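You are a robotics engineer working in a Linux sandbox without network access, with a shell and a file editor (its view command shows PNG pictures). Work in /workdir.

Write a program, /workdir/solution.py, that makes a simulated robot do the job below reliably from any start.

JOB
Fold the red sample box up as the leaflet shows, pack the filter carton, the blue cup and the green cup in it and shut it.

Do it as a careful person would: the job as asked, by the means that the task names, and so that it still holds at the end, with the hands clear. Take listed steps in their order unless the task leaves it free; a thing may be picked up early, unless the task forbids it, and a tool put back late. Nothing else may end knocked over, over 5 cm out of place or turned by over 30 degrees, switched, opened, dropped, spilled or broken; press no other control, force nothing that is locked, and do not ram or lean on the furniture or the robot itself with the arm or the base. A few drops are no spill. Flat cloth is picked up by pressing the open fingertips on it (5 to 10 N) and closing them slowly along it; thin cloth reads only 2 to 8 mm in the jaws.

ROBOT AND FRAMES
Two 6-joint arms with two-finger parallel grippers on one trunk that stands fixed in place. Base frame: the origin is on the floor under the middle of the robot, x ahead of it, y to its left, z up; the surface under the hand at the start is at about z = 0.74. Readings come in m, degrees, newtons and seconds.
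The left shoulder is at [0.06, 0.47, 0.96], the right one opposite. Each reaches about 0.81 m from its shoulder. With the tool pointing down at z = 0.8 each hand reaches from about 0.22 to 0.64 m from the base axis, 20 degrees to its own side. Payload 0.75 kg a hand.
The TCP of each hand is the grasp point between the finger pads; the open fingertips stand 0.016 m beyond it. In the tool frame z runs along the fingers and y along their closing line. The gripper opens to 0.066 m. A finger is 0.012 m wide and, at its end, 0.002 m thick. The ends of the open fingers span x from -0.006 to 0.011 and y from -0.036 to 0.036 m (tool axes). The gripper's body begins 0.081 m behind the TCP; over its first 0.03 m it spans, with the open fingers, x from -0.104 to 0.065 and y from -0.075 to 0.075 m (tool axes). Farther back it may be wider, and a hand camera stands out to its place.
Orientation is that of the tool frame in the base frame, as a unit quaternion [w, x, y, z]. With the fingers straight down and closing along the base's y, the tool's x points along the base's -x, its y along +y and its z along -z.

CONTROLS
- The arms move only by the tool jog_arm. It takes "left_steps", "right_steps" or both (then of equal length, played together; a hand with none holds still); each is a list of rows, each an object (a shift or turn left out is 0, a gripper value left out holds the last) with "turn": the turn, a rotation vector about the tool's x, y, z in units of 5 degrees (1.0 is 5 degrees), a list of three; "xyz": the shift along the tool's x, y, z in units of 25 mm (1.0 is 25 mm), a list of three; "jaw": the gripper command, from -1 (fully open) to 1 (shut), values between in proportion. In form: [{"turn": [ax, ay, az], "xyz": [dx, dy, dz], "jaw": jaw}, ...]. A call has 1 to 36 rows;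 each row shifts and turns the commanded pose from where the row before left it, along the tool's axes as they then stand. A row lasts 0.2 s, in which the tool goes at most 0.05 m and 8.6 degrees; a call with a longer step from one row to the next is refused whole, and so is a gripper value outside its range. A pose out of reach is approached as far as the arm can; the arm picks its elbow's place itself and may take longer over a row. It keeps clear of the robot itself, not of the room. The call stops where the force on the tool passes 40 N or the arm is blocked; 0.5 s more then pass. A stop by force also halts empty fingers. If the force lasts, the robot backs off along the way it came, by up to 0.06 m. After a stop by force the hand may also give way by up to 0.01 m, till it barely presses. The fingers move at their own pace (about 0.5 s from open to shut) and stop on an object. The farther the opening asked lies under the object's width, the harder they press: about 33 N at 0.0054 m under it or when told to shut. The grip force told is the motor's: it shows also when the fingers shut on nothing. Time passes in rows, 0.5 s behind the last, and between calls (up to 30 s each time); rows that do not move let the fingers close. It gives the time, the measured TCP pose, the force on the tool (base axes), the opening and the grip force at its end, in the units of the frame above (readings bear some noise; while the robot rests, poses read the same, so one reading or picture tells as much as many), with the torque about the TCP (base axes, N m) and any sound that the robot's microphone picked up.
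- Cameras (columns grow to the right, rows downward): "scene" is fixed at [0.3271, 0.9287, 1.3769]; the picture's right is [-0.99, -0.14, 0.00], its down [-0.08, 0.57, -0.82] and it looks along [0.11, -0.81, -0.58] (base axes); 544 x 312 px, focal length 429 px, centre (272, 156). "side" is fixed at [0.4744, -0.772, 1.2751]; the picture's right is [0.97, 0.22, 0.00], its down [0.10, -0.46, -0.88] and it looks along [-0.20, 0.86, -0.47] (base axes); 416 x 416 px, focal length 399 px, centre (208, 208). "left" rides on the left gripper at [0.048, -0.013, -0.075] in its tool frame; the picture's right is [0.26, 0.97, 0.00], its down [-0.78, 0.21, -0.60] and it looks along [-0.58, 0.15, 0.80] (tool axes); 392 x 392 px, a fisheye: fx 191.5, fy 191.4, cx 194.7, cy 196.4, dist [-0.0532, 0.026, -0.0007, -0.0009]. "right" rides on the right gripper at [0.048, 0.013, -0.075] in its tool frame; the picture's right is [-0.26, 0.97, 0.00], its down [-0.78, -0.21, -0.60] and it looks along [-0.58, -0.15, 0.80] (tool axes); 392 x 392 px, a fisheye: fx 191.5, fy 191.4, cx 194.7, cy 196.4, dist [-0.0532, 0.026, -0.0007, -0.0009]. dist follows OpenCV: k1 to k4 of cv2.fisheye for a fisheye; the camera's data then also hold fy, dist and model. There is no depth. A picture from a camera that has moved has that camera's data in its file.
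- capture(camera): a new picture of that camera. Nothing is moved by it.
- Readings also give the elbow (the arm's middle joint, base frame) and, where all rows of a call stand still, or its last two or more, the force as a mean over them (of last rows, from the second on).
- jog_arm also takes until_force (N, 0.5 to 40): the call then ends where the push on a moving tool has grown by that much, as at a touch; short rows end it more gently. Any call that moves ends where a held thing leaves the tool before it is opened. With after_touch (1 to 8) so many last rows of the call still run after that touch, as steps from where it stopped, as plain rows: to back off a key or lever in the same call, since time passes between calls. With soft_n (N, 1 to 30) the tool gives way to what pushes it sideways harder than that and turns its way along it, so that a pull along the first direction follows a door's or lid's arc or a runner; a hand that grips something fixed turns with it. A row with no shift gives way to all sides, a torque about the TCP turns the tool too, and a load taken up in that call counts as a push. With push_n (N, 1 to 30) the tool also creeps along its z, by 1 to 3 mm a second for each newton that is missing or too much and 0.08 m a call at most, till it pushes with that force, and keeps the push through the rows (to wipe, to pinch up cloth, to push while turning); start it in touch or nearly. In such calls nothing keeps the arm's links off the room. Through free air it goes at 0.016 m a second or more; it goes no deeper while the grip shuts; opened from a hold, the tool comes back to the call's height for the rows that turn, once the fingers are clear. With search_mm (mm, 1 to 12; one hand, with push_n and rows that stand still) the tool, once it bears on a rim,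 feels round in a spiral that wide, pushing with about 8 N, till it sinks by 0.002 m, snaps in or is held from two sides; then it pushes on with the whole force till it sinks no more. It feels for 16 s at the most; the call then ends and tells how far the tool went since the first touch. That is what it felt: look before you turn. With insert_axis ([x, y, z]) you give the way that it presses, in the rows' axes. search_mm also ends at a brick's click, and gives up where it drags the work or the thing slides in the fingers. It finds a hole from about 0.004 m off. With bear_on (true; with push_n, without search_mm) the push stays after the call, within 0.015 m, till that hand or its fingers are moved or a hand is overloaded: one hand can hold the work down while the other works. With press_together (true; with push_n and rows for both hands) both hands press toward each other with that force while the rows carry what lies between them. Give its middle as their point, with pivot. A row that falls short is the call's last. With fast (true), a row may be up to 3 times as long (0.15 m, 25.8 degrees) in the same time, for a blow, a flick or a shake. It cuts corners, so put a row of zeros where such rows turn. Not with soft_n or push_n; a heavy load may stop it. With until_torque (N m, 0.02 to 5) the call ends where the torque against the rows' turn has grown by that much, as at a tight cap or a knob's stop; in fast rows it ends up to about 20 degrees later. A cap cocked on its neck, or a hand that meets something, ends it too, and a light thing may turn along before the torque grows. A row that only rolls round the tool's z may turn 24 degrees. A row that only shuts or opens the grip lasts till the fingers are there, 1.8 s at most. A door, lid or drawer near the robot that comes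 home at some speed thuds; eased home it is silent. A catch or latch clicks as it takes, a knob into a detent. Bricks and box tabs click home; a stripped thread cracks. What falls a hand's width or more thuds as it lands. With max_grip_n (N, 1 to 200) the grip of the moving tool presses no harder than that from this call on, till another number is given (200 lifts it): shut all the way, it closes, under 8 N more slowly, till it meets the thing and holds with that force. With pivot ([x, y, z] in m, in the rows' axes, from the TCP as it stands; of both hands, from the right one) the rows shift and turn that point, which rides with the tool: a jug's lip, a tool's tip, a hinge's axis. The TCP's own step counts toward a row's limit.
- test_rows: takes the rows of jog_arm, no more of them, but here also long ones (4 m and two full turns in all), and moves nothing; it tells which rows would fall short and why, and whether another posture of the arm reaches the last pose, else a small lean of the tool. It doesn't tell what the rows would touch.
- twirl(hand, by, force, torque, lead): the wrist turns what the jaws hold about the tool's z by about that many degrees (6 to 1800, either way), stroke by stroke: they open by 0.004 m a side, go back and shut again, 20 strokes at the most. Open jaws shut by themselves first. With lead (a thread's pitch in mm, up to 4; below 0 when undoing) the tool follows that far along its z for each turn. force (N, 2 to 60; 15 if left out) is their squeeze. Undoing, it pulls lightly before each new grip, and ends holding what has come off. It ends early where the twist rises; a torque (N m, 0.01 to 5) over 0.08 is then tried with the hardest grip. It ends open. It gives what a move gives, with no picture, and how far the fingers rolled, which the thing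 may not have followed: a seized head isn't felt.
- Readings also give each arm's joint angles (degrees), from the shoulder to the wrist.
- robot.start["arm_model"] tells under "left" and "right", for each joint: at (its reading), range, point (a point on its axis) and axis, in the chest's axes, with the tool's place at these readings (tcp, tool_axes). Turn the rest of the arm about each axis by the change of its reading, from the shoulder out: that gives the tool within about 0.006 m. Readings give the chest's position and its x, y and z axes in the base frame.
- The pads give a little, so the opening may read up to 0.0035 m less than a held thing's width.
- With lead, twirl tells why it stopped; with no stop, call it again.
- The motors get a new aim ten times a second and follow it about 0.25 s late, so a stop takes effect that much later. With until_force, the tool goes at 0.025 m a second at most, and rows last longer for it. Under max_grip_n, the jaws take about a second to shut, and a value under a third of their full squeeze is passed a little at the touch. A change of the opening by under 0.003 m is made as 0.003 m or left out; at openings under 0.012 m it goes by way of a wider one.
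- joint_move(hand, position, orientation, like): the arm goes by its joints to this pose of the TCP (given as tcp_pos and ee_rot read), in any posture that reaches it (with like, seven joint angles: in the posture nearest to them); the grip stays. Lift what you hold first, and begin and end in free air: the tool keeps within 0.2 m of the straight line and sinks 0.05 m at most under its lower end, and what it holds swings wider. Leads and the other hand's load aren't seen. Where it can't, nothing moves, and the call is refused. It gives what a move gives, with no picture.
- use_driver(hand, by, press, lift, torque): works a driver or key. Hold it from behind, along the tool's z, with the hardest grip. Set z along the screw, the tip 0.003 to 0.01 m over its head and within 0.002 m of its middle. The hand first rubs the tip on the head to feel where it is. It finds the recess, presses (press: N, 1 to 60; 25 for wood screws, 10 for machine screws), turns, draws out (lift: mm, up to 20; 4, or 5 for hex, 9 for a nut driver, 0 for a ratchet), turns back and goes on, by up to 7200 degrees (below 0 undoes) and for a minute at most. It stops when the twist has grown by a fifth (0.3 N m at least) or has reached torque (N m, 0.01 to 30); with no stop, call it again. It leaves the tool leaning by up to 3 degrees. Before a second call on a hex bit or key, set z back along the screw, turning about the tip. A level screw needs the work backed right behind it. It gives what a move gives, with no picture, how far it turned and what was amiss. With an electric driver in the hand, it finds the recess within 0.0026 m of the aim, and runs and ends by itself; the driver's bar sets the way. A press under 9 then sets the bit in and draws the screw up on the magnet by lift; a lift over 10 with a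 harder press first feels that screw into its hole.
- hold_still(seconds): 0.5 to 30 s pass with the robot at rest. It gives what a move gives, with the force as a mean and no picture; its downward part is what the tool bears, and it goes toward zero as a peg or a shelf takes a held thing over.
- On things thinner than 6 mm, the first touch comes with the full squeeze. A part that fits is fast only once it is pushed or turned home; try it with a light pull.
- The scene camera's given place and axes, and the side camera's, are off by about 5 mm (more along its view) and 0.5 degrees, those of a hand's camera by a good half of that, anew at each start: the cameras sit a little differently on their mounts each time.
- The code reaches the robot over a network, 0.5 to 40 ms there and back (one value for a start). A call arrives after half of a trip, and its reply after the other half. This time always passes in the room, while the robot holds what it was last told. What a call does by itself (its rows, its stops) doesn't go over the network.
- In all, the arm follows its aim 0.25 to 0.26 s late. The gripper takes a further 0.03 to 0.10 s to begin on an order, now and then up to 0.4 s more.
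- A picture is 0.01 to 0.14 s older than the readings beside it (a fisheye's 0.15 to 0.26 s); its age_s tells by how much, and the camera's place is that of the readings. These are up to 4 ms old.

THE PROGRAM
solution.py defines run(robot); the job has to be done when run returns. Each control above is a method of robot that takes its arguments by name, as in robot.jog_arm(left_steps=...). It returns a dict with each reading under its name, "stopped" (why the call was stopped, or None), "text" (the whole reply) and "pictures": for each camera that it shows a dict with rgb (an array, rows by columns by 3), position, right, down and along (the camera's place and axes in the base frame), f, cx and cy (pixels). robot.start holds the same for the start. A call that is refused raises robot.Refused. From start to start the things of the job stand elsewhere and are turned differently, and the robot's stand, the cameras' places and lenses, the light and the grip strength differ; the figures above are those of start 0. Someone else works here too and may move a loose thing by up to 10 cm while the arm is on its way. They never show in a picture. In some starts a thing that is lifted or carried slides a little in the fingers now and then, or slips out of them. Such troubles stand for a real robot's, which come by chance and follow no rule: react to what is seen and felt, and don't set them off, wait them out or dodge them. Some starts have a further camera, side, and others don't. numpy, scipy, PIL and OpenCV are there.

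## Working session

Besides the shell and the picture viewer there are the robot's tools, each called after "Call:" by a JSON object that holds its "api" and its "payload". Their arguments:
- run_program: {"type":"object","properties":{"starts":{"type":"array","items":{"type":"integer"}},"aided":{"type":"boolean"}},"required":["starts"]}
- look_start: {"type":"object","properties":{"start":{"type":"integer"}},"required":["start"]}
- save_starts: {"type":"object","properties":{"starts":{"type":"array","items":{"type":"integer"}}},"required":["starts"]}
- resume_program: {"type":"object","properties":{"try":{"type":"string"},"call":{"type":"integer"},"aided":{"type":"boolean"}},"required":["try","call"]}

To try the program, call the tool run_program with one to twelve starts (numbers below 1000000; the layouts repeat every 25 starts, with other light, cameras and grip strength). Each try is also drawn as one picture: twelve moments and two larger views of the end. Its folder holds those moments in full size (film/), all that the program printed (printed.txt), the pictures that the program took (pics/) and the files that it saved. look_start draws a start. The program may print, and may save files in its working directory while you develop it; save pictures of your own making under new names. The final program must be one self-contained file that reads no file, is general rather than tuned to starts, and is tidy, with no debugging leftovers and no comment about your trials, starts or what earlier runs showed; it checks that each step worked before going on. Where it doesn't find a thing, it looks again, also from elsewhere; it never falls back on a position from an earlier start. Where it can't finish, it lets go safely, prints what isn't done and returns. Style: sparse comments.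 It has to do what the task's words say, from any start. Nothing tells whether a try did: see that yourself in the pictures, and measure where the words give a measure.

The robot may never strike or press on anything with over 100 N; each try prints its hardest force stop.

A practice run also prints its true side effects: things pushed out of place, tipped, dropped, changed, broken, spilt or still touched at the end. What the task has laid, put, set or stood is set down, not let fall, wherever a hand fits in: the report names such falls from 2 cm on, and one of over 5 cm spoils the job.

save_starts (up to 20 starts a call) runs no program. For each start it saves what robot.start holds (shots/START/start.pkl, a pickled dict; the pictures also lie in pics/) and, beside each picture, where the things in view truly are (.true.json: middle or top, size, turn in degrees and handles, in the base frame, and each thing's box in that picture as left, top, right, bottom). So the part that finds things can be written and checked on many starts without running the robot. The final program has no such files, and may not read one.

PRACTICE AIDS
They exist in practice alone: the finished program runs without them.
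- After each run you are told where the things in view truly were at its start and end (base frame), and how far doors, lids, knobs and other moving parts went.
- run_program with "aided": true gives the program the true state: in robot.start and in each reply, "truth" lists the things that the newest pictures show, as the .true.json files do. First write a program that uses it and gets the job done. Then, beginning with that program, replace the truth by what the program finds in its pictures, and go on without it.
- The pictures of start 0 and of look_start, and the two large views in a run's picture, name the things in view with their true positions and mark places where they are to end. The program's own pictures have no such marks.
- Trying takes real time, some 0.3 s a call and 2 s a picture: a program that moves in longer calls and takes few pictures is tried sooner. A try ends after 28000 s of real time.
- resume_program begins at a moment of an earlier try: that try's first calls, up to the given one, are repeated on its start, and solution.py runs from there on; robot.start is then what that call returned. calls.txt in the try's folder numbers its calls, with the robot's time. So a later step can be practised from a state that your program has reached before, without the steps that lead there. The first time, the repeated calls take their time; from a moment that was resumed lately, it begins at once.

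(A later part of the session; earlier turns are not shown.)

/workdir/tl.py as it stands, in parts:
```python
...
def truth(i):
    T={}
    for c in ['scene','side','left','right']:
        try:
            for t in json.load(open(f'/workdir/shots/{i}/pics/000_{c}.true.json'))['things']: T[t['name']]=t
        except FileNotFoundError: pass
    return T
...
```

View /workdir/v/a.png

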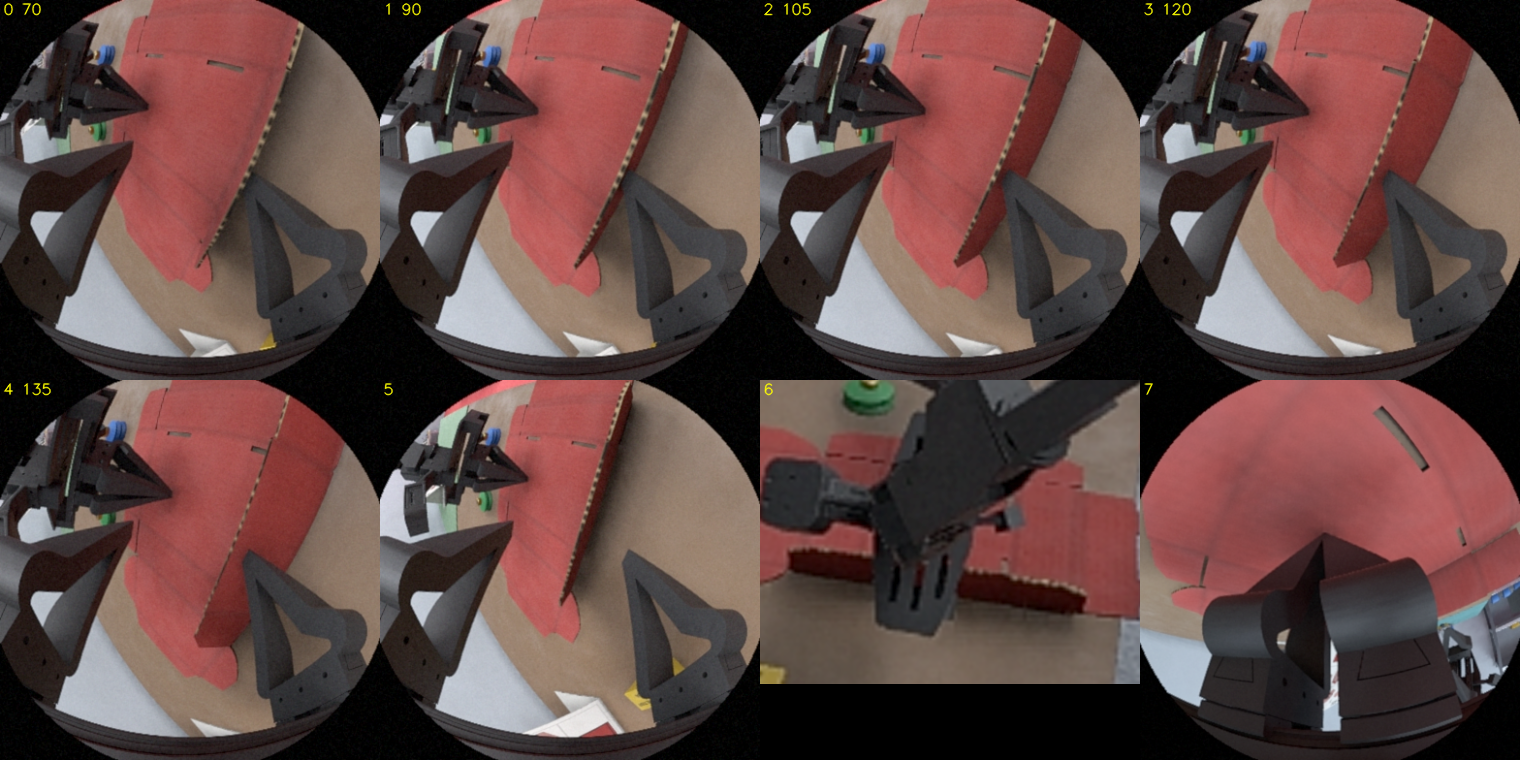

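```bash
cd /workdir; ls; cat lib0.py; cat kin.py; cat lib1.py
```

```text
L
e1.py
e2.py
e3.py
e4.py
e5.py
e6.py
kin.py
lib0.py
lib1.py
mk.sh
mkres.py
pics
runs
shots
show.py
solution.py
start0
t1.py
t2.py
t3.py
t4.py
tl.py
v
import numpy as np, pickle, time, cv2
from scipy.spatial.transform import Rotation as Rot
LOG=open('log.txt','w')
def log(*a):
    print(*[np.round(x,4).tolist() if isinstance(x,(np.ndarray,float,np.floating)) else x for x in a],file=LOG,flush=True)
def q2R(q): return Rot.from_quat([q[1],q[2],q[3],q[0]]).as_matrix()
def R2q(R):
    q=Rot.from_matrix(R).as_quat(); return [float(q[3]),float(q[0]),float(q[1]),float(q[2])]
def rv(R): return Rot.from_matrix(R).as_rotvec()
def rm(v): return Rot.from_rotvec(v).as_matrix()
def Rz(a): return rm([0,0,np.radians(a)])
def Ry(a): return rm([0,np.radians(a),0])
def Rx(a): return rm([np.radians(a),0,0])
DOWN=np.diag([-1.,1,-1])
def tool(az,tilt,roll=0):
    "fingers point toward azimuth az, tilt from straight down, rolled about the fingers"
    return Rz(az)@Ry(-tilt)@DOWN@Rz(roll)
class Bot:
    def __init__(s,robot):
        s.r=robot; s.last=robot.start; s.cmd={h:s.meas(h) for h in ('left','right')}; s.rec=[]; s.n=0
    def meas(s,h): return np.array(s.last[h+'_tcp_pos']),q2R(s.last[h+'_ee_rot'])
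    def note(s,r,tag=''):
        s.last=r
        s.rec.append(dict(tag=tag,cmd={h:(s.cmd[h][0].copy(),s.cmd[h][1].copy()) for h in s.cmd},**{k:v for k,v in r.items() if k not in('pictures',)}))
    def rows(s,h,p,R,n,jaw=None):
        p0,R0=s.cmd[h]; w=rv(R0.T@R)/n; out=[]; Rc=R0
        for i in range(n):
            row={'xyz':(Rc.T@(p-p0)/n/0.025).tolist(),'turn':(np.degrees(w)/5).tolist()}
            if jaw is not None: row['jaw']=jaw
            out.append(row); Rc=Rc@rm(w)
        s.cmd[h]=(np.array(p,float),R); return out
    def go(s,step=0.03,tag="",hold=0,turn=7,quiet=False,**kw):
        T={h:kw.pop(h) for h in ('left','right') if h in kw}; n=1
        for h,t in T.items():
            n=max(n,int(np.ceil(np.linalg.norm(t[0]-s.cmd[h][0])/step)),int(np.ceil(np.degrees(np.linalg.norm(rv(s.cmd[h][1].T@t[1])))/turn)))
        R={h:s.rows(h,np.array(t[0],float),t[1],n,t[2] if len(t)>2 else None)+[{}]*hold for h,t in T.items()}
        for i in range(0,n+hold,36):
            r=s.r.jog_arm(**{h+'_steps':R[h][i:i+36] for h in R},**kw)
            if r['stopped']: log('STOP',r['stopped']); break
        s.note(r,tag)
        if r['stopped'] and 'now the measured' in r['stopped']:
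            for h in T: s.cmd[h]=s.meas(h)
        for h in ([] if quiet else T):
            p,Rm=s.meas(h); log(tag,h,'t',r['time_s'],'p',p,'err',(p-s.cmd[h][0])*1000,np.degrees(rv(Rm@s.cmd[h][1].T)).round(1),'F',r[h+'_force'],'w',r[h+'_gripper_width'])
        return r
    def pic(s,c,tag=''):
        r=s.r.capture(camera=c); P=dict(r['pictures'][c]); s.rec.append(dict(tag=tag,cam=c,pic=P,truth=r.get('truth'),last={k:v for k,v in s.last.items() if k not in('pictures','truth')})); return P
    def save(s): pickle.dump(s.rec,open('rec.pkl','wb'))
def angles(b,cams=('side',),tag=''):
    T={}
    for c in cams:
        b.pic(c,tag)
        for t in (b.rec[-1]['truth'] or []): T[t['name']]=t
    short=lambda n:''.join(w[0] for w in n[15:].split())
    bx=T.get('red sample box',{})
    log('   ANG',tag,{short(n):round(t['now']) for n,t in sorted(T.items()) if 'now' in t and abs(t['now'])>0.5},bx.get('centre'),bx.get('yaw'),bx.get('tilt'))
    return T
def at(p,R,pt,jaw=None): return (np.array(p)-R@np.array(pt),R,jaw)
def ang(b):
    short=lambda n:''.join(w[0] for w in n[15:].split())
    T={t['name']:t for t in b.last.get('truth') or []}
    return {short(n):t['now'] for n,t in sorted(T.items()) if 'now' in t and abs(t['now'])>0.25},T.get('red sample box',{}).get('centre')
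import numpy as np
from scipy.spatial.transform import Rotation as Rot
def rz(a): c,s=np.cos(a),np.sin(a); return np.array([[c,-s,0],[s,c,0],[0,0,1.]])
def ry(a): c,s=np.cos(a),np.sin(a); return np.array([[c,0,s],[0,1.,0],[-s,0,c]])
UP,FORE,HAND,KINK=0.30594,0.3,0.1997,np.arctan2(0.06,0.3)
def sh(h): return np.array([0.06,0.47 if h=='left' else -0.47,0.96])
def fk(h,q):
    A=rz(q[0]); e=sh(h)+A@ry(q[1]+KINK)[:,2]*UP; F=A@ry(q[1]+q[2]); w=e+F[:,2]*FORE
    R=F@rz(q[3])@ry(q[4])@rz(q[5]); return w+R[:,2]*HAND,R
def ik(h,p,R,near=None):
    d=p-R[:,2]*HAND-sh(h); az=np.arctan2(d[1],d[0]); L=np.linalg.norm(d)
    c=np.clip((L*L-UP*UP-FORE*FORE)/(2*UP*FORE),-1,1); el=np.arccos(c)
    a=np.arctan2(np.hypot(d[0],d[1]),d[2])-np.arctan2(FORE*np.sin(el),UP+FORE*c)
    M=(rz(az)@ry(a+el)).T@R; b=np.arccos(np.clip(M[2,2],-1,1)); r1=np.arctan2(M[1,2],M[0,2]); r2=np.arctan2(M[2,1],-M[2,0])
    q=np.array([az,a-KINK,el+KINK,r1,b,r2]); wrap=lambda x:(x+np.pi)%(2*np.pi)-np.pi
    if abs(wrap(r1-(0 if near is None else near[3])))>np.pi/2: q[3:]=wrap(r1+np.pi),-b,wrap(r2+np.pi)
    return q
def jac(h,q,pt=None):
    A=rz(q[0]); s=sh(h); e=s+A@ry(q[1]+KINK)[:,2]*UP; F=A@ry(q[1]+q[2]); w=e+F[:,2]*FORE
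    G=F@rz(q[3]); R=G@ry(q[4])@rz(q[5]); p=w+R[:,2]*HAND+(0 if pt is None else R@pt)
    ax=np.array([[0,0,1.],A[:,1],A[:,1],F[:,2],G[:,1],R[:,2]]); o=np.array([s,s,e,w,w,w])
    return np.r_[np.cross(ax,p-o).T,ax.T]
BAND=np.radians([0.15,0.8,0.42,0,0.22,0]); GIVE=np.radians([0.7,0.2,0.2,0.3,0.05,0.3])
class Hand:
    def __init__(s,h,r):
        s.h=h; s.read(r); s.cmd=(s.p,s.R); s.aim=(s.p.copy(),s.R); s.qa=s.q; s.dir=np.zeros(6); s.mid=np.zeros(6); s.F=np.zeros(3); s.pt=np.zeros(3); s.jaw=-1; s.err=np.zeros(3); s.run=np.zeros(6)
    def read(s,r):
        s.p=np.array(r[s.h+'_tcp_pos']); s.R=q2R(r[s.h+'_ee_rot']); s.q=ik(s.h,s.p,s.R)
    def tip(s): return s.p+s.R@s.pt+s.err
    def row(s,p,R,F,jaw):
        q=ik(s.h,p,R); d=q-s.qa; s.qa=q; s.dir=np.clip(s.dir+d/np.radians(0.08),-1,1)
        s.run=np.where(s.run*d>=0,s.run+d,d)
        J=jac(s.h,q); dq=BAND*s.dir-s.mid+GIVE*(jac(s.h,q,s.pt)[:3].T@F); v=J@dq
        pc,Rc=p+v[:3],rm(v[3:])@R; p0,R0=s.cmd; s.cmd=(pc,Rc); s.aim=(p,R); s.F=F
        return {'xyz':(R0.T@(pc-p0)/0.025).tolist(),'turn':(np.degrees(rv(R0.T@Rc))/5).tolist(),'jaw':float(jaw)}
    def learn(s):
        e=s.q-ik(s.h,*s.cmd); ok=(np.abs(s.run)>np.radians(0.5))&(BAND>0)
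        s.mid=np.where(ok,s.mid+0.7*(np.clip(e+BAND*s.dir,-.02,.02)-s.mid),s.mid)
class Bot2(Bot):
    def __init__(s,robot):
        s.r=robot; s.last=robot.start; s.H={h:Hand(h,robot.start) for h in('left','right')}; s.rec=[]; s.cmd={}; s.calls=0
    def pic(s,c,tag=''):
        s.calls+=1; return Bot.pic(s,c,tag)
    def mv(s,step=0.025,free=False,hold=0,tag=None,**T):
        "T[h]=list of (tip pos,R,F) or one"
        rows={}; T={h:(w if isinstance(w,list) else [w]) for h,w in T.items()}
        for k in range(len(next(iter(T.values())))):
            n=1; A={}
            for h,w in T.items():
                a=s.H[h]; p0,R0=a.aim; p0=p0+R0@a.pt+a.err; p,R=np.array(w[k][0]),w[k][1]; F=np.array(w[k][2] if len(w[k])>2 else [0,0,0.],float)
                A[h]=(p0,R0,a.F,p,rv(R0.T@R),F); n=max(n,int(np.ceil(np.linalg.norm(p-p0)/step)),int(np.ceil(np.degrees(np.linalg.norm(A[h][4]))/5)),int(np.linalg.norm(F-a.F)/5))
            for h,(p0,R0,F0,p,w,F) in A.items():
                a=s.H[h]
                for t in np.arange(1,n+1)/n:
                    R=R0@rm(w*t); rows.setdefault(h,[]).append(a.row(p0+(p-p0)*t-R@a.pt-a.err,R,F0+(F-F0)*t,a.jaw))
        rows={h:v+[{}]*hold for h,v in rows.items()}; n=len(next(iter(rows.values())))
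        for i in range(0,n,36):
            s.calls+=1; r=s.r.jog_arm(**{h+'_steps':v[i:i+36] for h,v in rows.items()})
            if r['stopped']: log('STOP',r['stopped']); break
        s.last=r
        for a in s.H.values(): a.read(r)
        for h in T:
            a=s.H[h]
            if r['stopped']: a.cmd=a.aim=(a.p,a.R); a.qa=a.q; a.F=np.zeros(3)
            elif free: a.learn()
            if tag is not None:
                p,R=a.aim; log(tag,h[0],'aim',s.box(p+R@a.pt+a.err),'is',s.box(a.tip()),'F',r[h+'_force'],'w',round(r[h+'_gripper_width']*1000,1),*ang(s),r.get('sound',''))
        return r
    def box(s,p): return (s.B.T@(p-s.c)*1000).round(1)
    def W(s,x,y,z): return s.c+s.B@np.array([x,y,z])/1000
    def look(s):
        T={t['name']:t for t in s.last['truth']}
        if 'red sample box' in T: s.c=np.r_[T['red sample box']['centre'][:2],0.74]; s.B=Rz(T['red sample box']['yaw']+90)
    def mark(s,name):
        import base64
        log('MARK',name,s.calls)
        open(f'state_{name}.txt','w').write(base64.b64encode(pickle.dumps(({h:a.__dict__ for h,a in s.H.items()},s.c,s.B,s.calls))).decode())
    def load(s,txt):
        import base64
        H,s.c,s.B,s.calls=pickle.loads(base64.b64decode(txt))
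        for h in H: s.H[h].__dict__.update(H[h])
```

```bash
cd /workdir; cat e6.py; cat mk.sh; cat L; cat show.py; cat tl.py; cat t2.py
```

```text
def run(robot):
    b=Bot2(robot); b.load(STATE); L,R=b.H['left'],b.H['right']; W=b.W
    RL=tool(-85,45,-90)
    def P(d,r=40,off=2.5):
        t=np.radians(d); return W(0,91.2+r*np.cos(t)+off*np.sin(t),1.5+r*np.sin(t)-off*np.cos(t))
    b.mv(left=[(W(0,160,30),RL),(W(0,155,8),RL),(W(0,135,8),RL)],tag='under',step=.01)
    prev=20
    for top in (70,90,105,120,135):
        b.mv(left=[(P(d),RL) for d in np.linspace(prev,top,8)],tag=top,step=.01); b.pic('left',top)
        prev=top-50
        b.mv(left=[(P(d),RL) for d in np.linspace(top,prev,5)],tag='back',step=.01)
        if top in(90,135):
            b.calls+=1; b.last=robot.hold_still(seconds=15); log('wait',ang(b))
    b.mv(left=(W(0,165,60),RL),tag='off',step=.01); b.pic('left'); b.pic('scene'); b.pic('right'); b.mark('side')
    b.save()
#!/bin/bash
cd /workdir; cat lib0.py kin.py lib1.py > solution.py
if [ -n "$2" ]; then echo "STATE='$(cat runs/$2*/state_$3.txt)'" >> solution.py; grep "MARK $3 " runs/$2*/log.txt; fi
cat $1 >> solution.py
#!/bin/bash
d=$(ls -d /workdir/runs/${2}* | tail -1); grep -E "${1:-.}" $d/log.txt | cut -c1-${W:-220}
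import sys
from tl import *
# show.py cam[,cam] cols size [crop centre x y z, half-width m] 
import argparse
ap=argparse.ArgumentParser(); ap.add_argument('cams'); ap.add_argument('-c',type=int,default=4); ap.add_argument('-s',type=int,default=392); ap.add_argument('-p',type=float,nargs=4); ap.add_argument('-r'); ap.add_argument('-k',default=':'); ap.add_argument('-t')
a=ap.parse_args()
d=glob.glob(f'/workdir/runs/{a.r}*')[0] if a.r else None
R=[r for r in rec(d) if 'pic' in r and r['cam'] in a.cams.split(',') and (not a.t or any(t in str(r['tag']) for t in a.t.split(',')))]
idx=list(range(len(R))); idx=eval(f'idx[{a.k}]') if ':' in a.k else eval(f'[{a.k}]')
ims=[]
for i in idx:
    P=R[i]['pic']; im=P['rgb']
    if a.p and P.get('model')!='fisheye':
        u=proj(P,a.p[:3]); w=P['f']*a.p[3]/np.linalg.norm(np.array(a.p[:3])-P['position']); f=a.s/(2*w)
        im=cv2.warpAffine(im,np.array([[f,0,a.s/2-f*u[0]],[0,f,a.s*.45-f*u[1]]]),(a.s,int(a.s*.8)),flags=cv2.INTER_CUBIC)
    ims.append((255*(im/255.)**0.8).astype(np.uint8))
h=max(int(a.s*i.shape[0]/i.shape[1]) for i in ims)
sheet(ims,a.c,'/workdir/v/a.png',size=(a.s,h),labels=[f"{i} {R[i]['tag']}" for i in idx])
import json,pickle,numpy as np
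def truth(i):
    T={}
    for c in ['scene','side','left','right']:
        try:
            for t in json.load(open(f'/workdir/shots/{i}/pics/000_{c}.true.json'))['things']: T[t['name']]=t
        except FileNotFoundError: pass
    return T
def start(i): return pickle.load(open(f'/workdir/shots/{i}/start.pkl','rb'))
import cv2,glob,os
def lastrun(k=1): return sorted(glob.glob('/workdir/runs/*'))[-k]
def rec(d=None): return pickle.load(open((d or lastrun())+'/rec.pkl','rb'))
def sheet(ims,cols,out,size=None,labels=None):
    if size: 
        o=[]
        for i in ims:
            f=min(size[0]/i.shape[1],size[1]/i.shape[0]); j=cv2.resize(i,None,fx=f,fy=f,interpolation=cv2.INTER_CUBIC if f>1 else cv2.INTER_AREA)
            c=np.zeros((size[1],size[0],3),np.uint8); c[:j.shape[0],:j.shape[1]]=j[:size[1],:size[0]]; o.append(c)
        ims=o
    ims=[np.ascontiguousarray(i) for i in ims]
    if labels:
        for i,l in zip(ims,labels): cv2.putText(i,str(l),(3,14),0,0.5,(255,255,0),1,cv2.LINE_AA)
    while len(ims)%cols: ims.append(np.zeros_like(ims[0]))
    cv2.imwrite(out,np.vstack([np.hstack(ims[i:i+cols]) for i in range(0,len(ims),cols)])[:,:,::-1])
def proj(P,X):
    X=np.asarray(X,float); Rc=np.array([P['right'],P['down'],P['along']]); c=(X-np.array(P['position']))@Rc.T
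    if P.get('model')=='fisheye':
        r=np.hypot(c[...,0],c[...,1])+1e-12; th=np.arctan2(r,c[...,2]); k=P['dist']; d=th*(1+k[0]*th**2+k[1]*th**4+k[2]*th**6+k[3]*th**8)
        return np.stack([P['cx']+P['f']*d*c[...,0]/r,P['cy']+P['fy']*d*c[...,1]/r],-1)
    return np.stack([P['cx']+P['f']*c[...,0]/c[...,2],P['cy']+P['f']*c[...,1]/c[...,2]],-1)
from t1 import *
from scipy.spatial.transform import Rotation as Rot
from scipy.ndimage import map_coordinates
half=[(-165.5,0),(-165.5,32),(-169.2,33),(-169.2,66),(-165.5,67),(-165.5,86),(-119.3,89),(-119,94.5),(-119,130),(-100,139.3),(-61,139.3),(-61,141.2),(61,141.2),(61,139.3),(96,139.3),(116,130),(116,94.5),(120.5,87),(122,94),(127,102),(143,117),(164,128.5),(207,128.5),(222,89),(231,89),(231,83),(271.7,72),(271.7,0)]
poly=np.array(half+[(x,-y) for x,y in half[::-1][1:-1]])/1000
def samples(poly,ds=0.004):
    P=[];N=[]
    for a,b in zip(poly,np.roll(poly,-1,0)):
        L=np.linalg.norm(b-a)
        if L<0.008: continue
        n=max(1,int(L/ds)); d=(b-a)/L
        for t in (np.arange(n)+.5)/n: P.append(a+(b-a)*t); N.append([-d[1],d[0]])
    return np.array(P),np.array(N)
SP,SN=samples(poly)
def red(im):
    f=im.astype(np.float32); return (f[...,0]-f[...,1])/(f[...,0]+f[...,1]+30)
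def moved(P,x):
    Q=dict(P); R=Rot.from_rotvec(x[3:]).as_matrix()
    for k in('right','down','along'): Q[k]=R@np.array(P[k])
    Q['position']=np.array(P['position'])+x[:3]; return Q
def fit(P,c,a):
    R2=np.array([[np.cos(a),-np.sin(a)],[np.sin(a),np.cos(a)]])
    X=np.c_[SP@R2.T+c,np.full(len(SP),0.7426)]; N=np.c_[SN@R2.T,np.zeros(len(SP))]
    # outline includes the lower edge where the cut faces the camera
    F=cv2.GaussianBlur(red(P['rgb']),(0,0),0.7); V=P['rgb'].max(2).astype(np.float32)
    x=np.zeros(6)
    for rng in (22,14,8,5,3,3):
        Q=moved(P,x); Xs=X.copy(); Xs[((Q['position']-X)*N).sum(1)>0,2]=0.7426
        u=proj(Q,Xs); t=proj(Q,Xs+np.c_[-N[:,1],N[:,0],N[:,2]]*1e-3)-u; n=np.c_[t[:,1],-t[:,0]]; n/=np.linalg.norm(n,axis=1)[:,None]
        n*=np.sign(((proj(Q,Xs+N*1e-3)-u)*n).sum(1))[:,None]
        s=np.arange(-rng,rng+.01,.25); U=u[:,None]+n[:,None]*s[None,:,None]
        f=map_coordinates(F,[U[...,1],U[...,0]],order=1); g=f[:,:-8]-f[:,8:]; k=g.argmax(1); d=s[4:-4][k]; e=u+n*d[:,None]
        vo=map_coordinates(V,[(e+n*3)[:,1],(e+n*3)[:,0]],order=1)
        ok=(g.max(1)>0.08)&(vo>70)&(np.hypot(*(e-196).T)<195)
        for it in range(4):
            res=lambda x:((proj(moved(P,x),Xs)-e)*n).sum(1)[ok]
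            r=res(x); J=np.array([(res(x+np.eye(6)[i]*1e-5)-r)/1e-5 for i in range(6)]).T
            w=1/(1+(r/(rng/5))**2); x=x-np.linalg.solve(J.T@(J*w[:,None]),J.T@(w*r))
    fit.last=(Xs[ok],e[ok],n[ok],w)
    return x,np.median(np.abs(r)),ok.sum()
if __name__=='__main__':
    c,a=frame(truth(2)); R=[r for r in rec('runs/003_start2') if 'pic' in r]; acc=0;W=0
    for i,r in enumerate(R):
        x,m,n=fit(r['pic'],c,a); h=r['cam']
        tcp=np.array(r['last'][h+'_tcp_pos']); pc=np.array(r['pic']['position'])
        dt=x[:3]+Rot.from_rotvec(x[3:]).apply(tcp-pc)-(tcp-pc)
        print(i,h[0],'tcp err',(dt*1000).round(1),'rot',np.degrees(x[3:]).round(1),round(m,2),n,np.round(r['last'][h+'_joint angles']).astype(int).tolist())
        if m<0.6:
            Q=moved(r['pic'],x); im=rect(Q,c,a).astype(np.float32); w=(cv2.erode(im.max(2),np.ones((25,25)))>70)*1.0
            X=np.stack([c[0]+(gx*np.cos(a)-gy*np.sin(a))/1000,c[1]+(gx*np.sin(a)+gy*np.cos(a))/1000,gx*0+.7426],-1)
            w=w/np.linalg.norm(X-Q['position'],axis=2)**6
            acc=acc+im*w[...,None]; W=W+w
    im=(acc/(W[...,None]+1e-9)).clip(0,255).astype(np.uint8)
    for p in poly*1000: cv2.circle(im,(int((p[0]+200)*S),int((170-p[1])*S)),2,(0,255,255),-1)
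    cv2.imwrite('v/a.png',im[:,:,::-1])
```

View /workdir/start0/pics/000_scene.png

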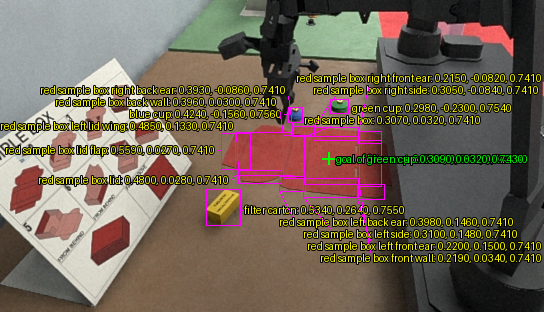

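View /workdir/start0/pics/000_side.png

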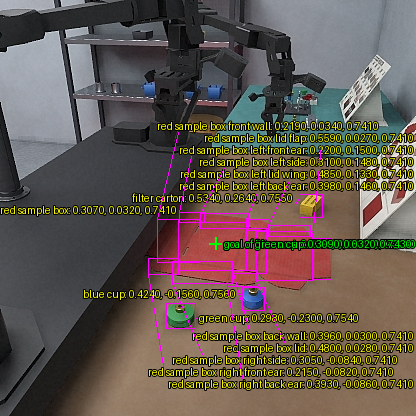

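```bash
cd /workdir; python3 -c "
from tl import *
for n,t in truth(2).items(): print(t)
"; ls runs; ls runs/012*; ls v pics; nproc; free -g
```

```text
{'name': 'red sample box', 'centre': [0.388, -0.023, 0.741], 'size': [0.183, 0.128, 0.003], 'yaw': -85.0, 'tilt': 0, 'foot_top_z': [0.74, 0.743], 'box': [248, 19, 360, 129]}
{'name': 'filter carton', 'centre': [0.5, 0.246, 0.755], 'size': [0.075, 0.036, 0.03], 'yaw': 0.0, 'tilt': 0, 'foot_top_z': [0.74, 0.77], 'box': [364, 98, 397, 144]}
{'name': 'red sample box inside', 'top': [0.39, -0.023, 0.743], 'size': [0.156, 0.091], 'yaw': -85.0}
{'name': 'blue cup', 'centre': [0.348, -0.228, 0.756], 'size': [0.042, 0.042, 0.032], 'yaw': -110.0, 'tilt': 0, 'foot_top_z': [0.74, 0.772], 'box': [184, 47, 212, 71]}
{'name': 'green cup', 'centre': [0.498, -0.216, 0.754], 'size': [0.052, 0.052, 0.029], 'yaw': 70.0, 'tilt': 0, 'foot_top_z': [0.74, 0.769], 'box': [207, 122, 237, 151]}
{'name': 'red sample box right side', 'centre': [0.399, -0.139, 0.741], 'moves': 'turns', 'axis': [-1.0, -0.09, 0.0], 'pivot': [0.396, -0.114, 0.741], 'now': 0.0, 'shut_open': [90.0, 0.0], 'box': [229, 43, 272, 115]}
{'name': 'red sample box left side', 'centre': [0.378, 0.093, 0.741], 'moves': 'turns', 'axis': [1.0, 0.09, 0.0], 'pivot': [0.381, 0.068, 0.741], 'now': 0.0, 'shut_open': [90.0, 0.0], 'box': [314, 32, 371, 111]}
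{'name': 'red sample box right back ear', 'centre': [0.486, -0.131, 0.741], 'handles': [[0.507, -0.125, 0.741]], 'moves': 'turns', 'axis': [0.09, -1.0, 0.0], 'pivot': [0.459, -0.134, 0.741], 'now': 0.0, 'shut_open': [90.0, 0.0], 'box': [248, 105, 275, 140]}
{'name': 'red sample box left front ear', 'centre': [0.289, 0.085, 0.741], 'handles': [[0.267, 0.073, 0.741]], 'moves': 'turns', 'axis': [-0.09, 1.0, 0.0], 'pivot': [0.318, 0.088, 0.741], 'now': -0.0, 'shut_open': [90.0, 0.0], 'box': [313, 10, 356, 57]}
{'name': 'red sample box right front ear', 'centre': [0.309, -0.146, 0.741], 'handles': [[0.286, -0.144, 0.741]], 'moves': 'turns', 'axis': [-0.09, 1.0, 0.0], 'pivot': [0.338, -0.144, 0.741], 'now': -0.0, 'shut_open': [90.0, 0.0], 'box': [222, 15, 256, 53]}
{'name': 'red sample box front wall', 'centre': [0.3, -0.031, 0.741], 'moves': 'turns', 'axis': [-0.09, 1.0, 0.0], 'pivot': [0.325, -0.028, 0.741], 'now': -0.0, 'shut_open': [90.0, 0.0], 'box': [239, -3, 351, 75]}
{'name': 'red sample box left back ear', 'centre': [0.466, 0.1, 0.741], 'handles': [[0.488, 0.092, 0.741]], 'moves': 'turns', 'axis': [0.09, -1.0, 0.0], 'pivot': [0.439, 0.099, 0.741], 'now': 0.0, 'shut_open': [90.0, 0.0], 'box': [333, 89, 360, 127]}
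{'name': 'red sample box wall top', 'centre': [0.272, -0.033, 0.741], 'moves': 'turns', 'axis': [-0.09, 1.0, 0.0], 'pivot': [0.276, -0.033, 0.741], 'now': -0.0, 'shut_open': [90.0, 0.0], 'box': [239, -5, 340, 50]}
{'name': 'red sample box right lid wing', 'centre': [0.572, -0.112, 0.741], 'handles': [[0.585, -0.126, 0.741]], 'moves': 'turns', 'axis': [-1.0, -0.09, 0.0], 'pivot': [0.568, -0.095, 0.741], 'now': 0.0, 'shut_open': [90.0, 0.0], 'box': [267, 134, 280, 148]}
{'name': 'red sample box inner wall', 'centre': [0.245, -0.035, 0.741], 'handles': [[0.229, -0.037, 0.741]], 'moves': 'turns', 'axis': [-0.09, 1.0, 0.0], 'pivot': [0.269, -0.033, 0.741], 'now': -0.0, 'shut_open': [90.0, 0.0], 'box': [237, -12, 341, 48]}
{'name': 'red sample box back wall', 'centre': [0.477, -0.015, 0.741], 'moves': 'turns', 'axis': [0.09, -1.0, 0.0], 'pivot': [0.452, -0.017, 0.741], 'now': -0.0, 'shut_open': [90.0, 0.0], 'box': [267, 80, 349, 145]}
002_start0
003_start2
004_start0
005_start2
006_start2
007_start2
008_start2
009_start2
010_start2
011_start2
012_start2
calls.txt
film
film.png
log.txt
pics
printed.txt
rec.pkl
solution.py
state_side.txt
pics:

v:
a.png
leaf.png
s0_left.png
s0_right.png
s0_scene.png
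s0_side.png
scenes.png
2
               total        used        free      shared  buff/cache   available
Mem:               3           0           3           0           0           3
Swap:              0           0           0
```

View /workdir/v/leaf.png

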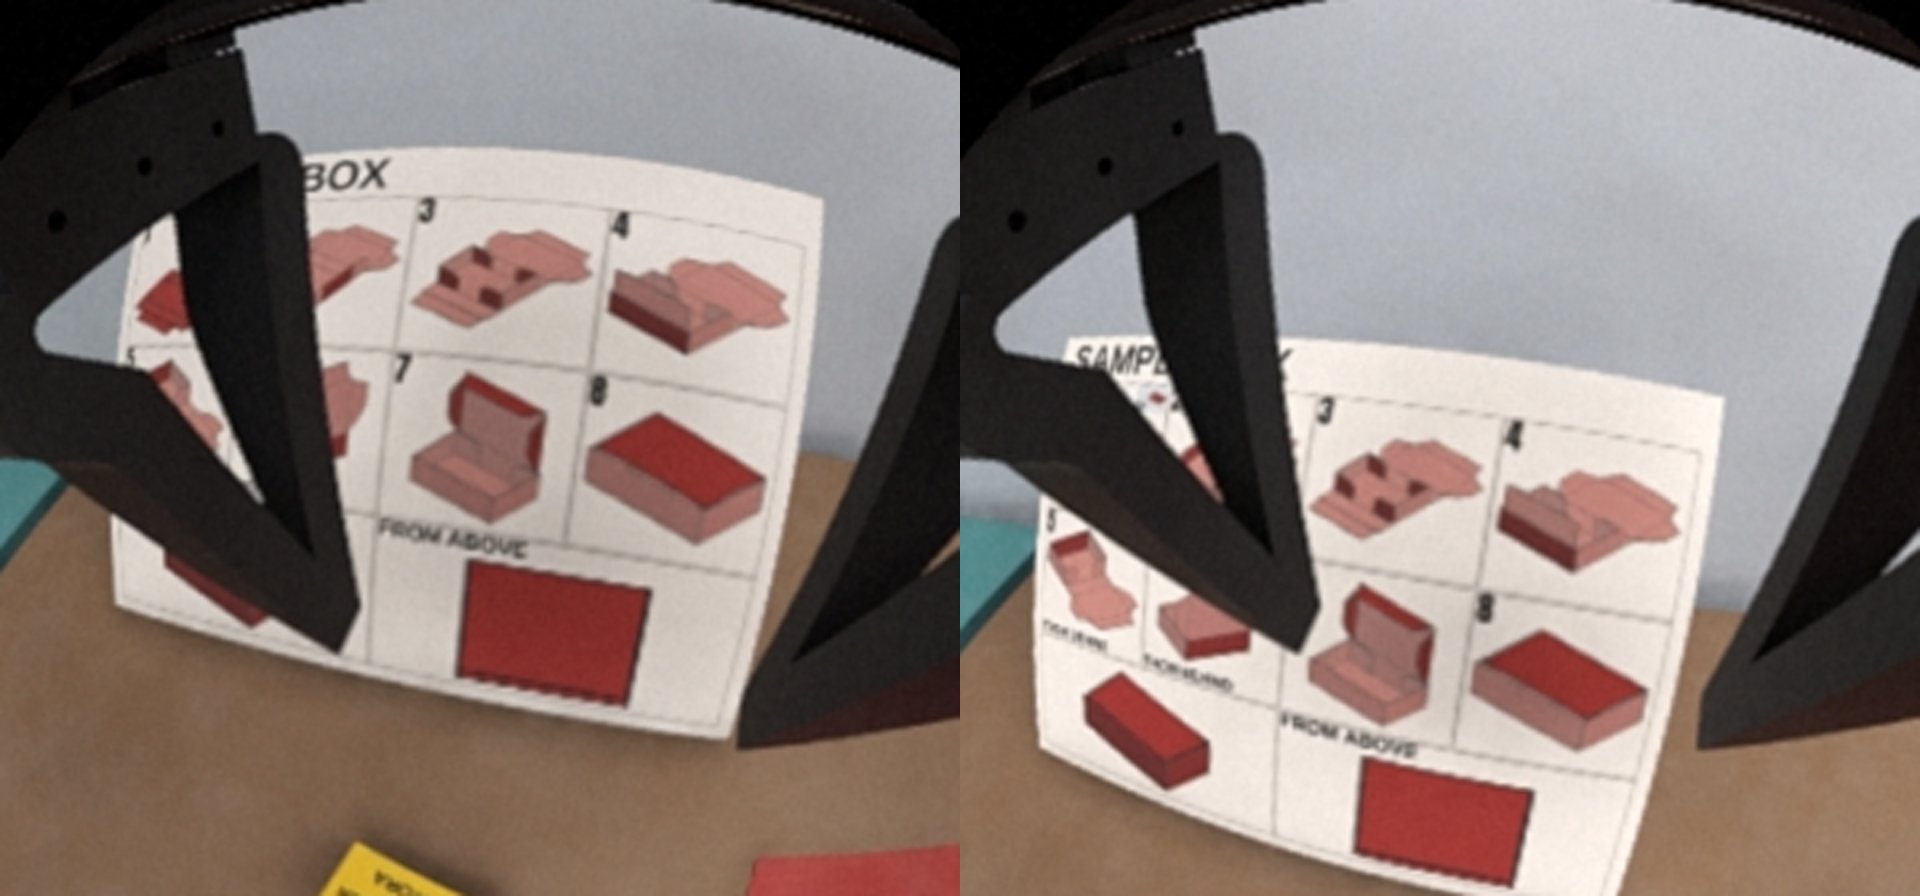

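```bash
cd /workdir; ./L . 012; cat e5.py; cat runs/012*/printed.txt
```

```text
under l aim [0.0, 135.0, 8.0] is [-4.1, 132.2, 8.5] F [-7.5, 5.3, 5.1] w 65.9 {'ls': 22.0} [0.389, -0.023, 0.741] 
70 l aim [-0.0, 107.2, 38.2] is [-0.1, 110.4, 33.3] F [-3.8, 5.2, -6.8] w 65.9 {'ls': 61.5} [0.389, -0.023, 0.741] 
back l aim [0.0, 129.6, 12.8] is [-1.6, 128.5, 11.6] F [0.6, -1.5, 3.6] w 65.9 {'ls': 28.8} [0.389, -0.023, 0.741] 
90 l aim [-0.0, 93.7, 41.5] is [-1.2, 97.1, 38.2] F [-8.9, 10.3, 4.1] w 65.9 {'ls': 82.9} [0.389, -0.023, 0.741] 
back l aim [-0.0, 123.4, 25.3] is [-1.0, 122.5, 25.4] F [1.2, -1.6, 3.7] w 65.9 {'ls': 41.9} [0.389, -0.023, 0.741] 
wait ({'ls': 40.1}, [0.39, -0.023, 0.741])
105 l aim [0.0, 83.3, 40.8] is [2.4, 86.6, 38.7] F [-7.6, 11.4, 3.6] w 65.9 {'ls': 98.6} [0.39, -0.023, 0.741] 
back l aim [0.0, 116.2, 32.8] is [-2.5, 116.0, 30.0] F [6.8, -5.3, -4.6] w 65.9 {'ls': 52.9} [0.39, -0.023, 0.741] 
120 l aim [-0.0, 73.4, 37.4] is [3.7, 76.9, 36.2] F [-8.0, 9.9, 5.1] w 65.9 {'ls': 112.7} [0.39, -0.023, 0.741] 
back l aim [-0.0, 107.2, 38.2] is [0.4, 107.1, 36.2] F [9.3, -7.5, -9.0] w 65.9 {'ls': 68.4} [0.39, -0.023, 0.741] 
135 l aim [0.0, 64.7, 31.6] is [4.2, 67.0, 30.2] F [-6.8, 9.8, 6.6] w 65.9 {'ls': 130.2} [0.39, -0.023, 0.741] 
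back l aim [0.0, 97.2, 41.1] is [0.3, 96.6, 39.0] F [9.4, -8.4, -8.4] w 65.9 {'ls': 84.1} [0.39, -0.023, 0.741] 
wait ({'ls': 83.5}, [0.39, -0.023, 0.741])
off l aim [0.0, 165.0, 60.0] is [0.2, 162.9, 59.7] F [8.6, -6.4, -7.5] w 65.9 {'ls': 65.3} [0.39, -0.023, 0.741] 
MARK side 43
def run(robot):
    b=Bot(robot); b.cmd=CMD
    c=np.array([0.388,-0.023,0.74]); B=Rz(5)
    W=lambda x,y,z:c+B@np.array([x,y,z])/1000
    eL=np.array([0,-3,0])/1000; eR=np.array([4,-8,3])/1000
    TL=[0.004,0.034,0.016]; RL=tool(-85,20,-90); J=[-1]
    def L(y,z,**k):
        b.go(left=at(W(0,y,z)-eL,RL,TL,J[0]),quiet=1,**k); p,R=b.meas('left'); t=B.T@(p+R@TL+eL-c)*1000
        log((round(y),round(z)),t.round(1),b.last['left_force'],*ang(b))
        return t
    b.cmd['left']=at(W(0,130,-6)-eL,RL,TL)[:2]
    for y,z in ((118,0),(108,5),(105,12),(105,18),(105,24),(105,30),(105,36),(105,42)): L(y,z,step=0.003)
    b.pic('left'); b.pic('scene')
    L(125,42,step=0.005); L(165,40,step=0.01); b.pic('left')
    b.note(robot.hold_still(seconds=10)); log(*ang(b))
    TL=[0.004,0,0.016]; J[0]=1; RL=tool(-85,35,-90)
    L(170,40); L(165,8)
    for y,z in ((140,6),(120,8),(110,12),(100,25),(92,30)):  L(y,z,step=0.005)
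    b.pic('left'); b.pic('scene')
    L(150,30,step=0.01); b.pic('left')
    for y,z in ((100,25),(78,30)): L(y,z,step=0.005)
    b.pic('left'); b.pic('scene')
    L(150,30,step=0.01); b.pic('left')
    for y,z in ((90,30),(62,26)): L(y,z,step=0.005)
    b.pic('left'); b.pic('scene')
    L(80,60,step=0.01);L(150,70,step=0.01); b.pic('left'); b.pic('scene')
    b.note(robot.hold_still(seconds=20)); log(*ang(b))
    b.save()
```

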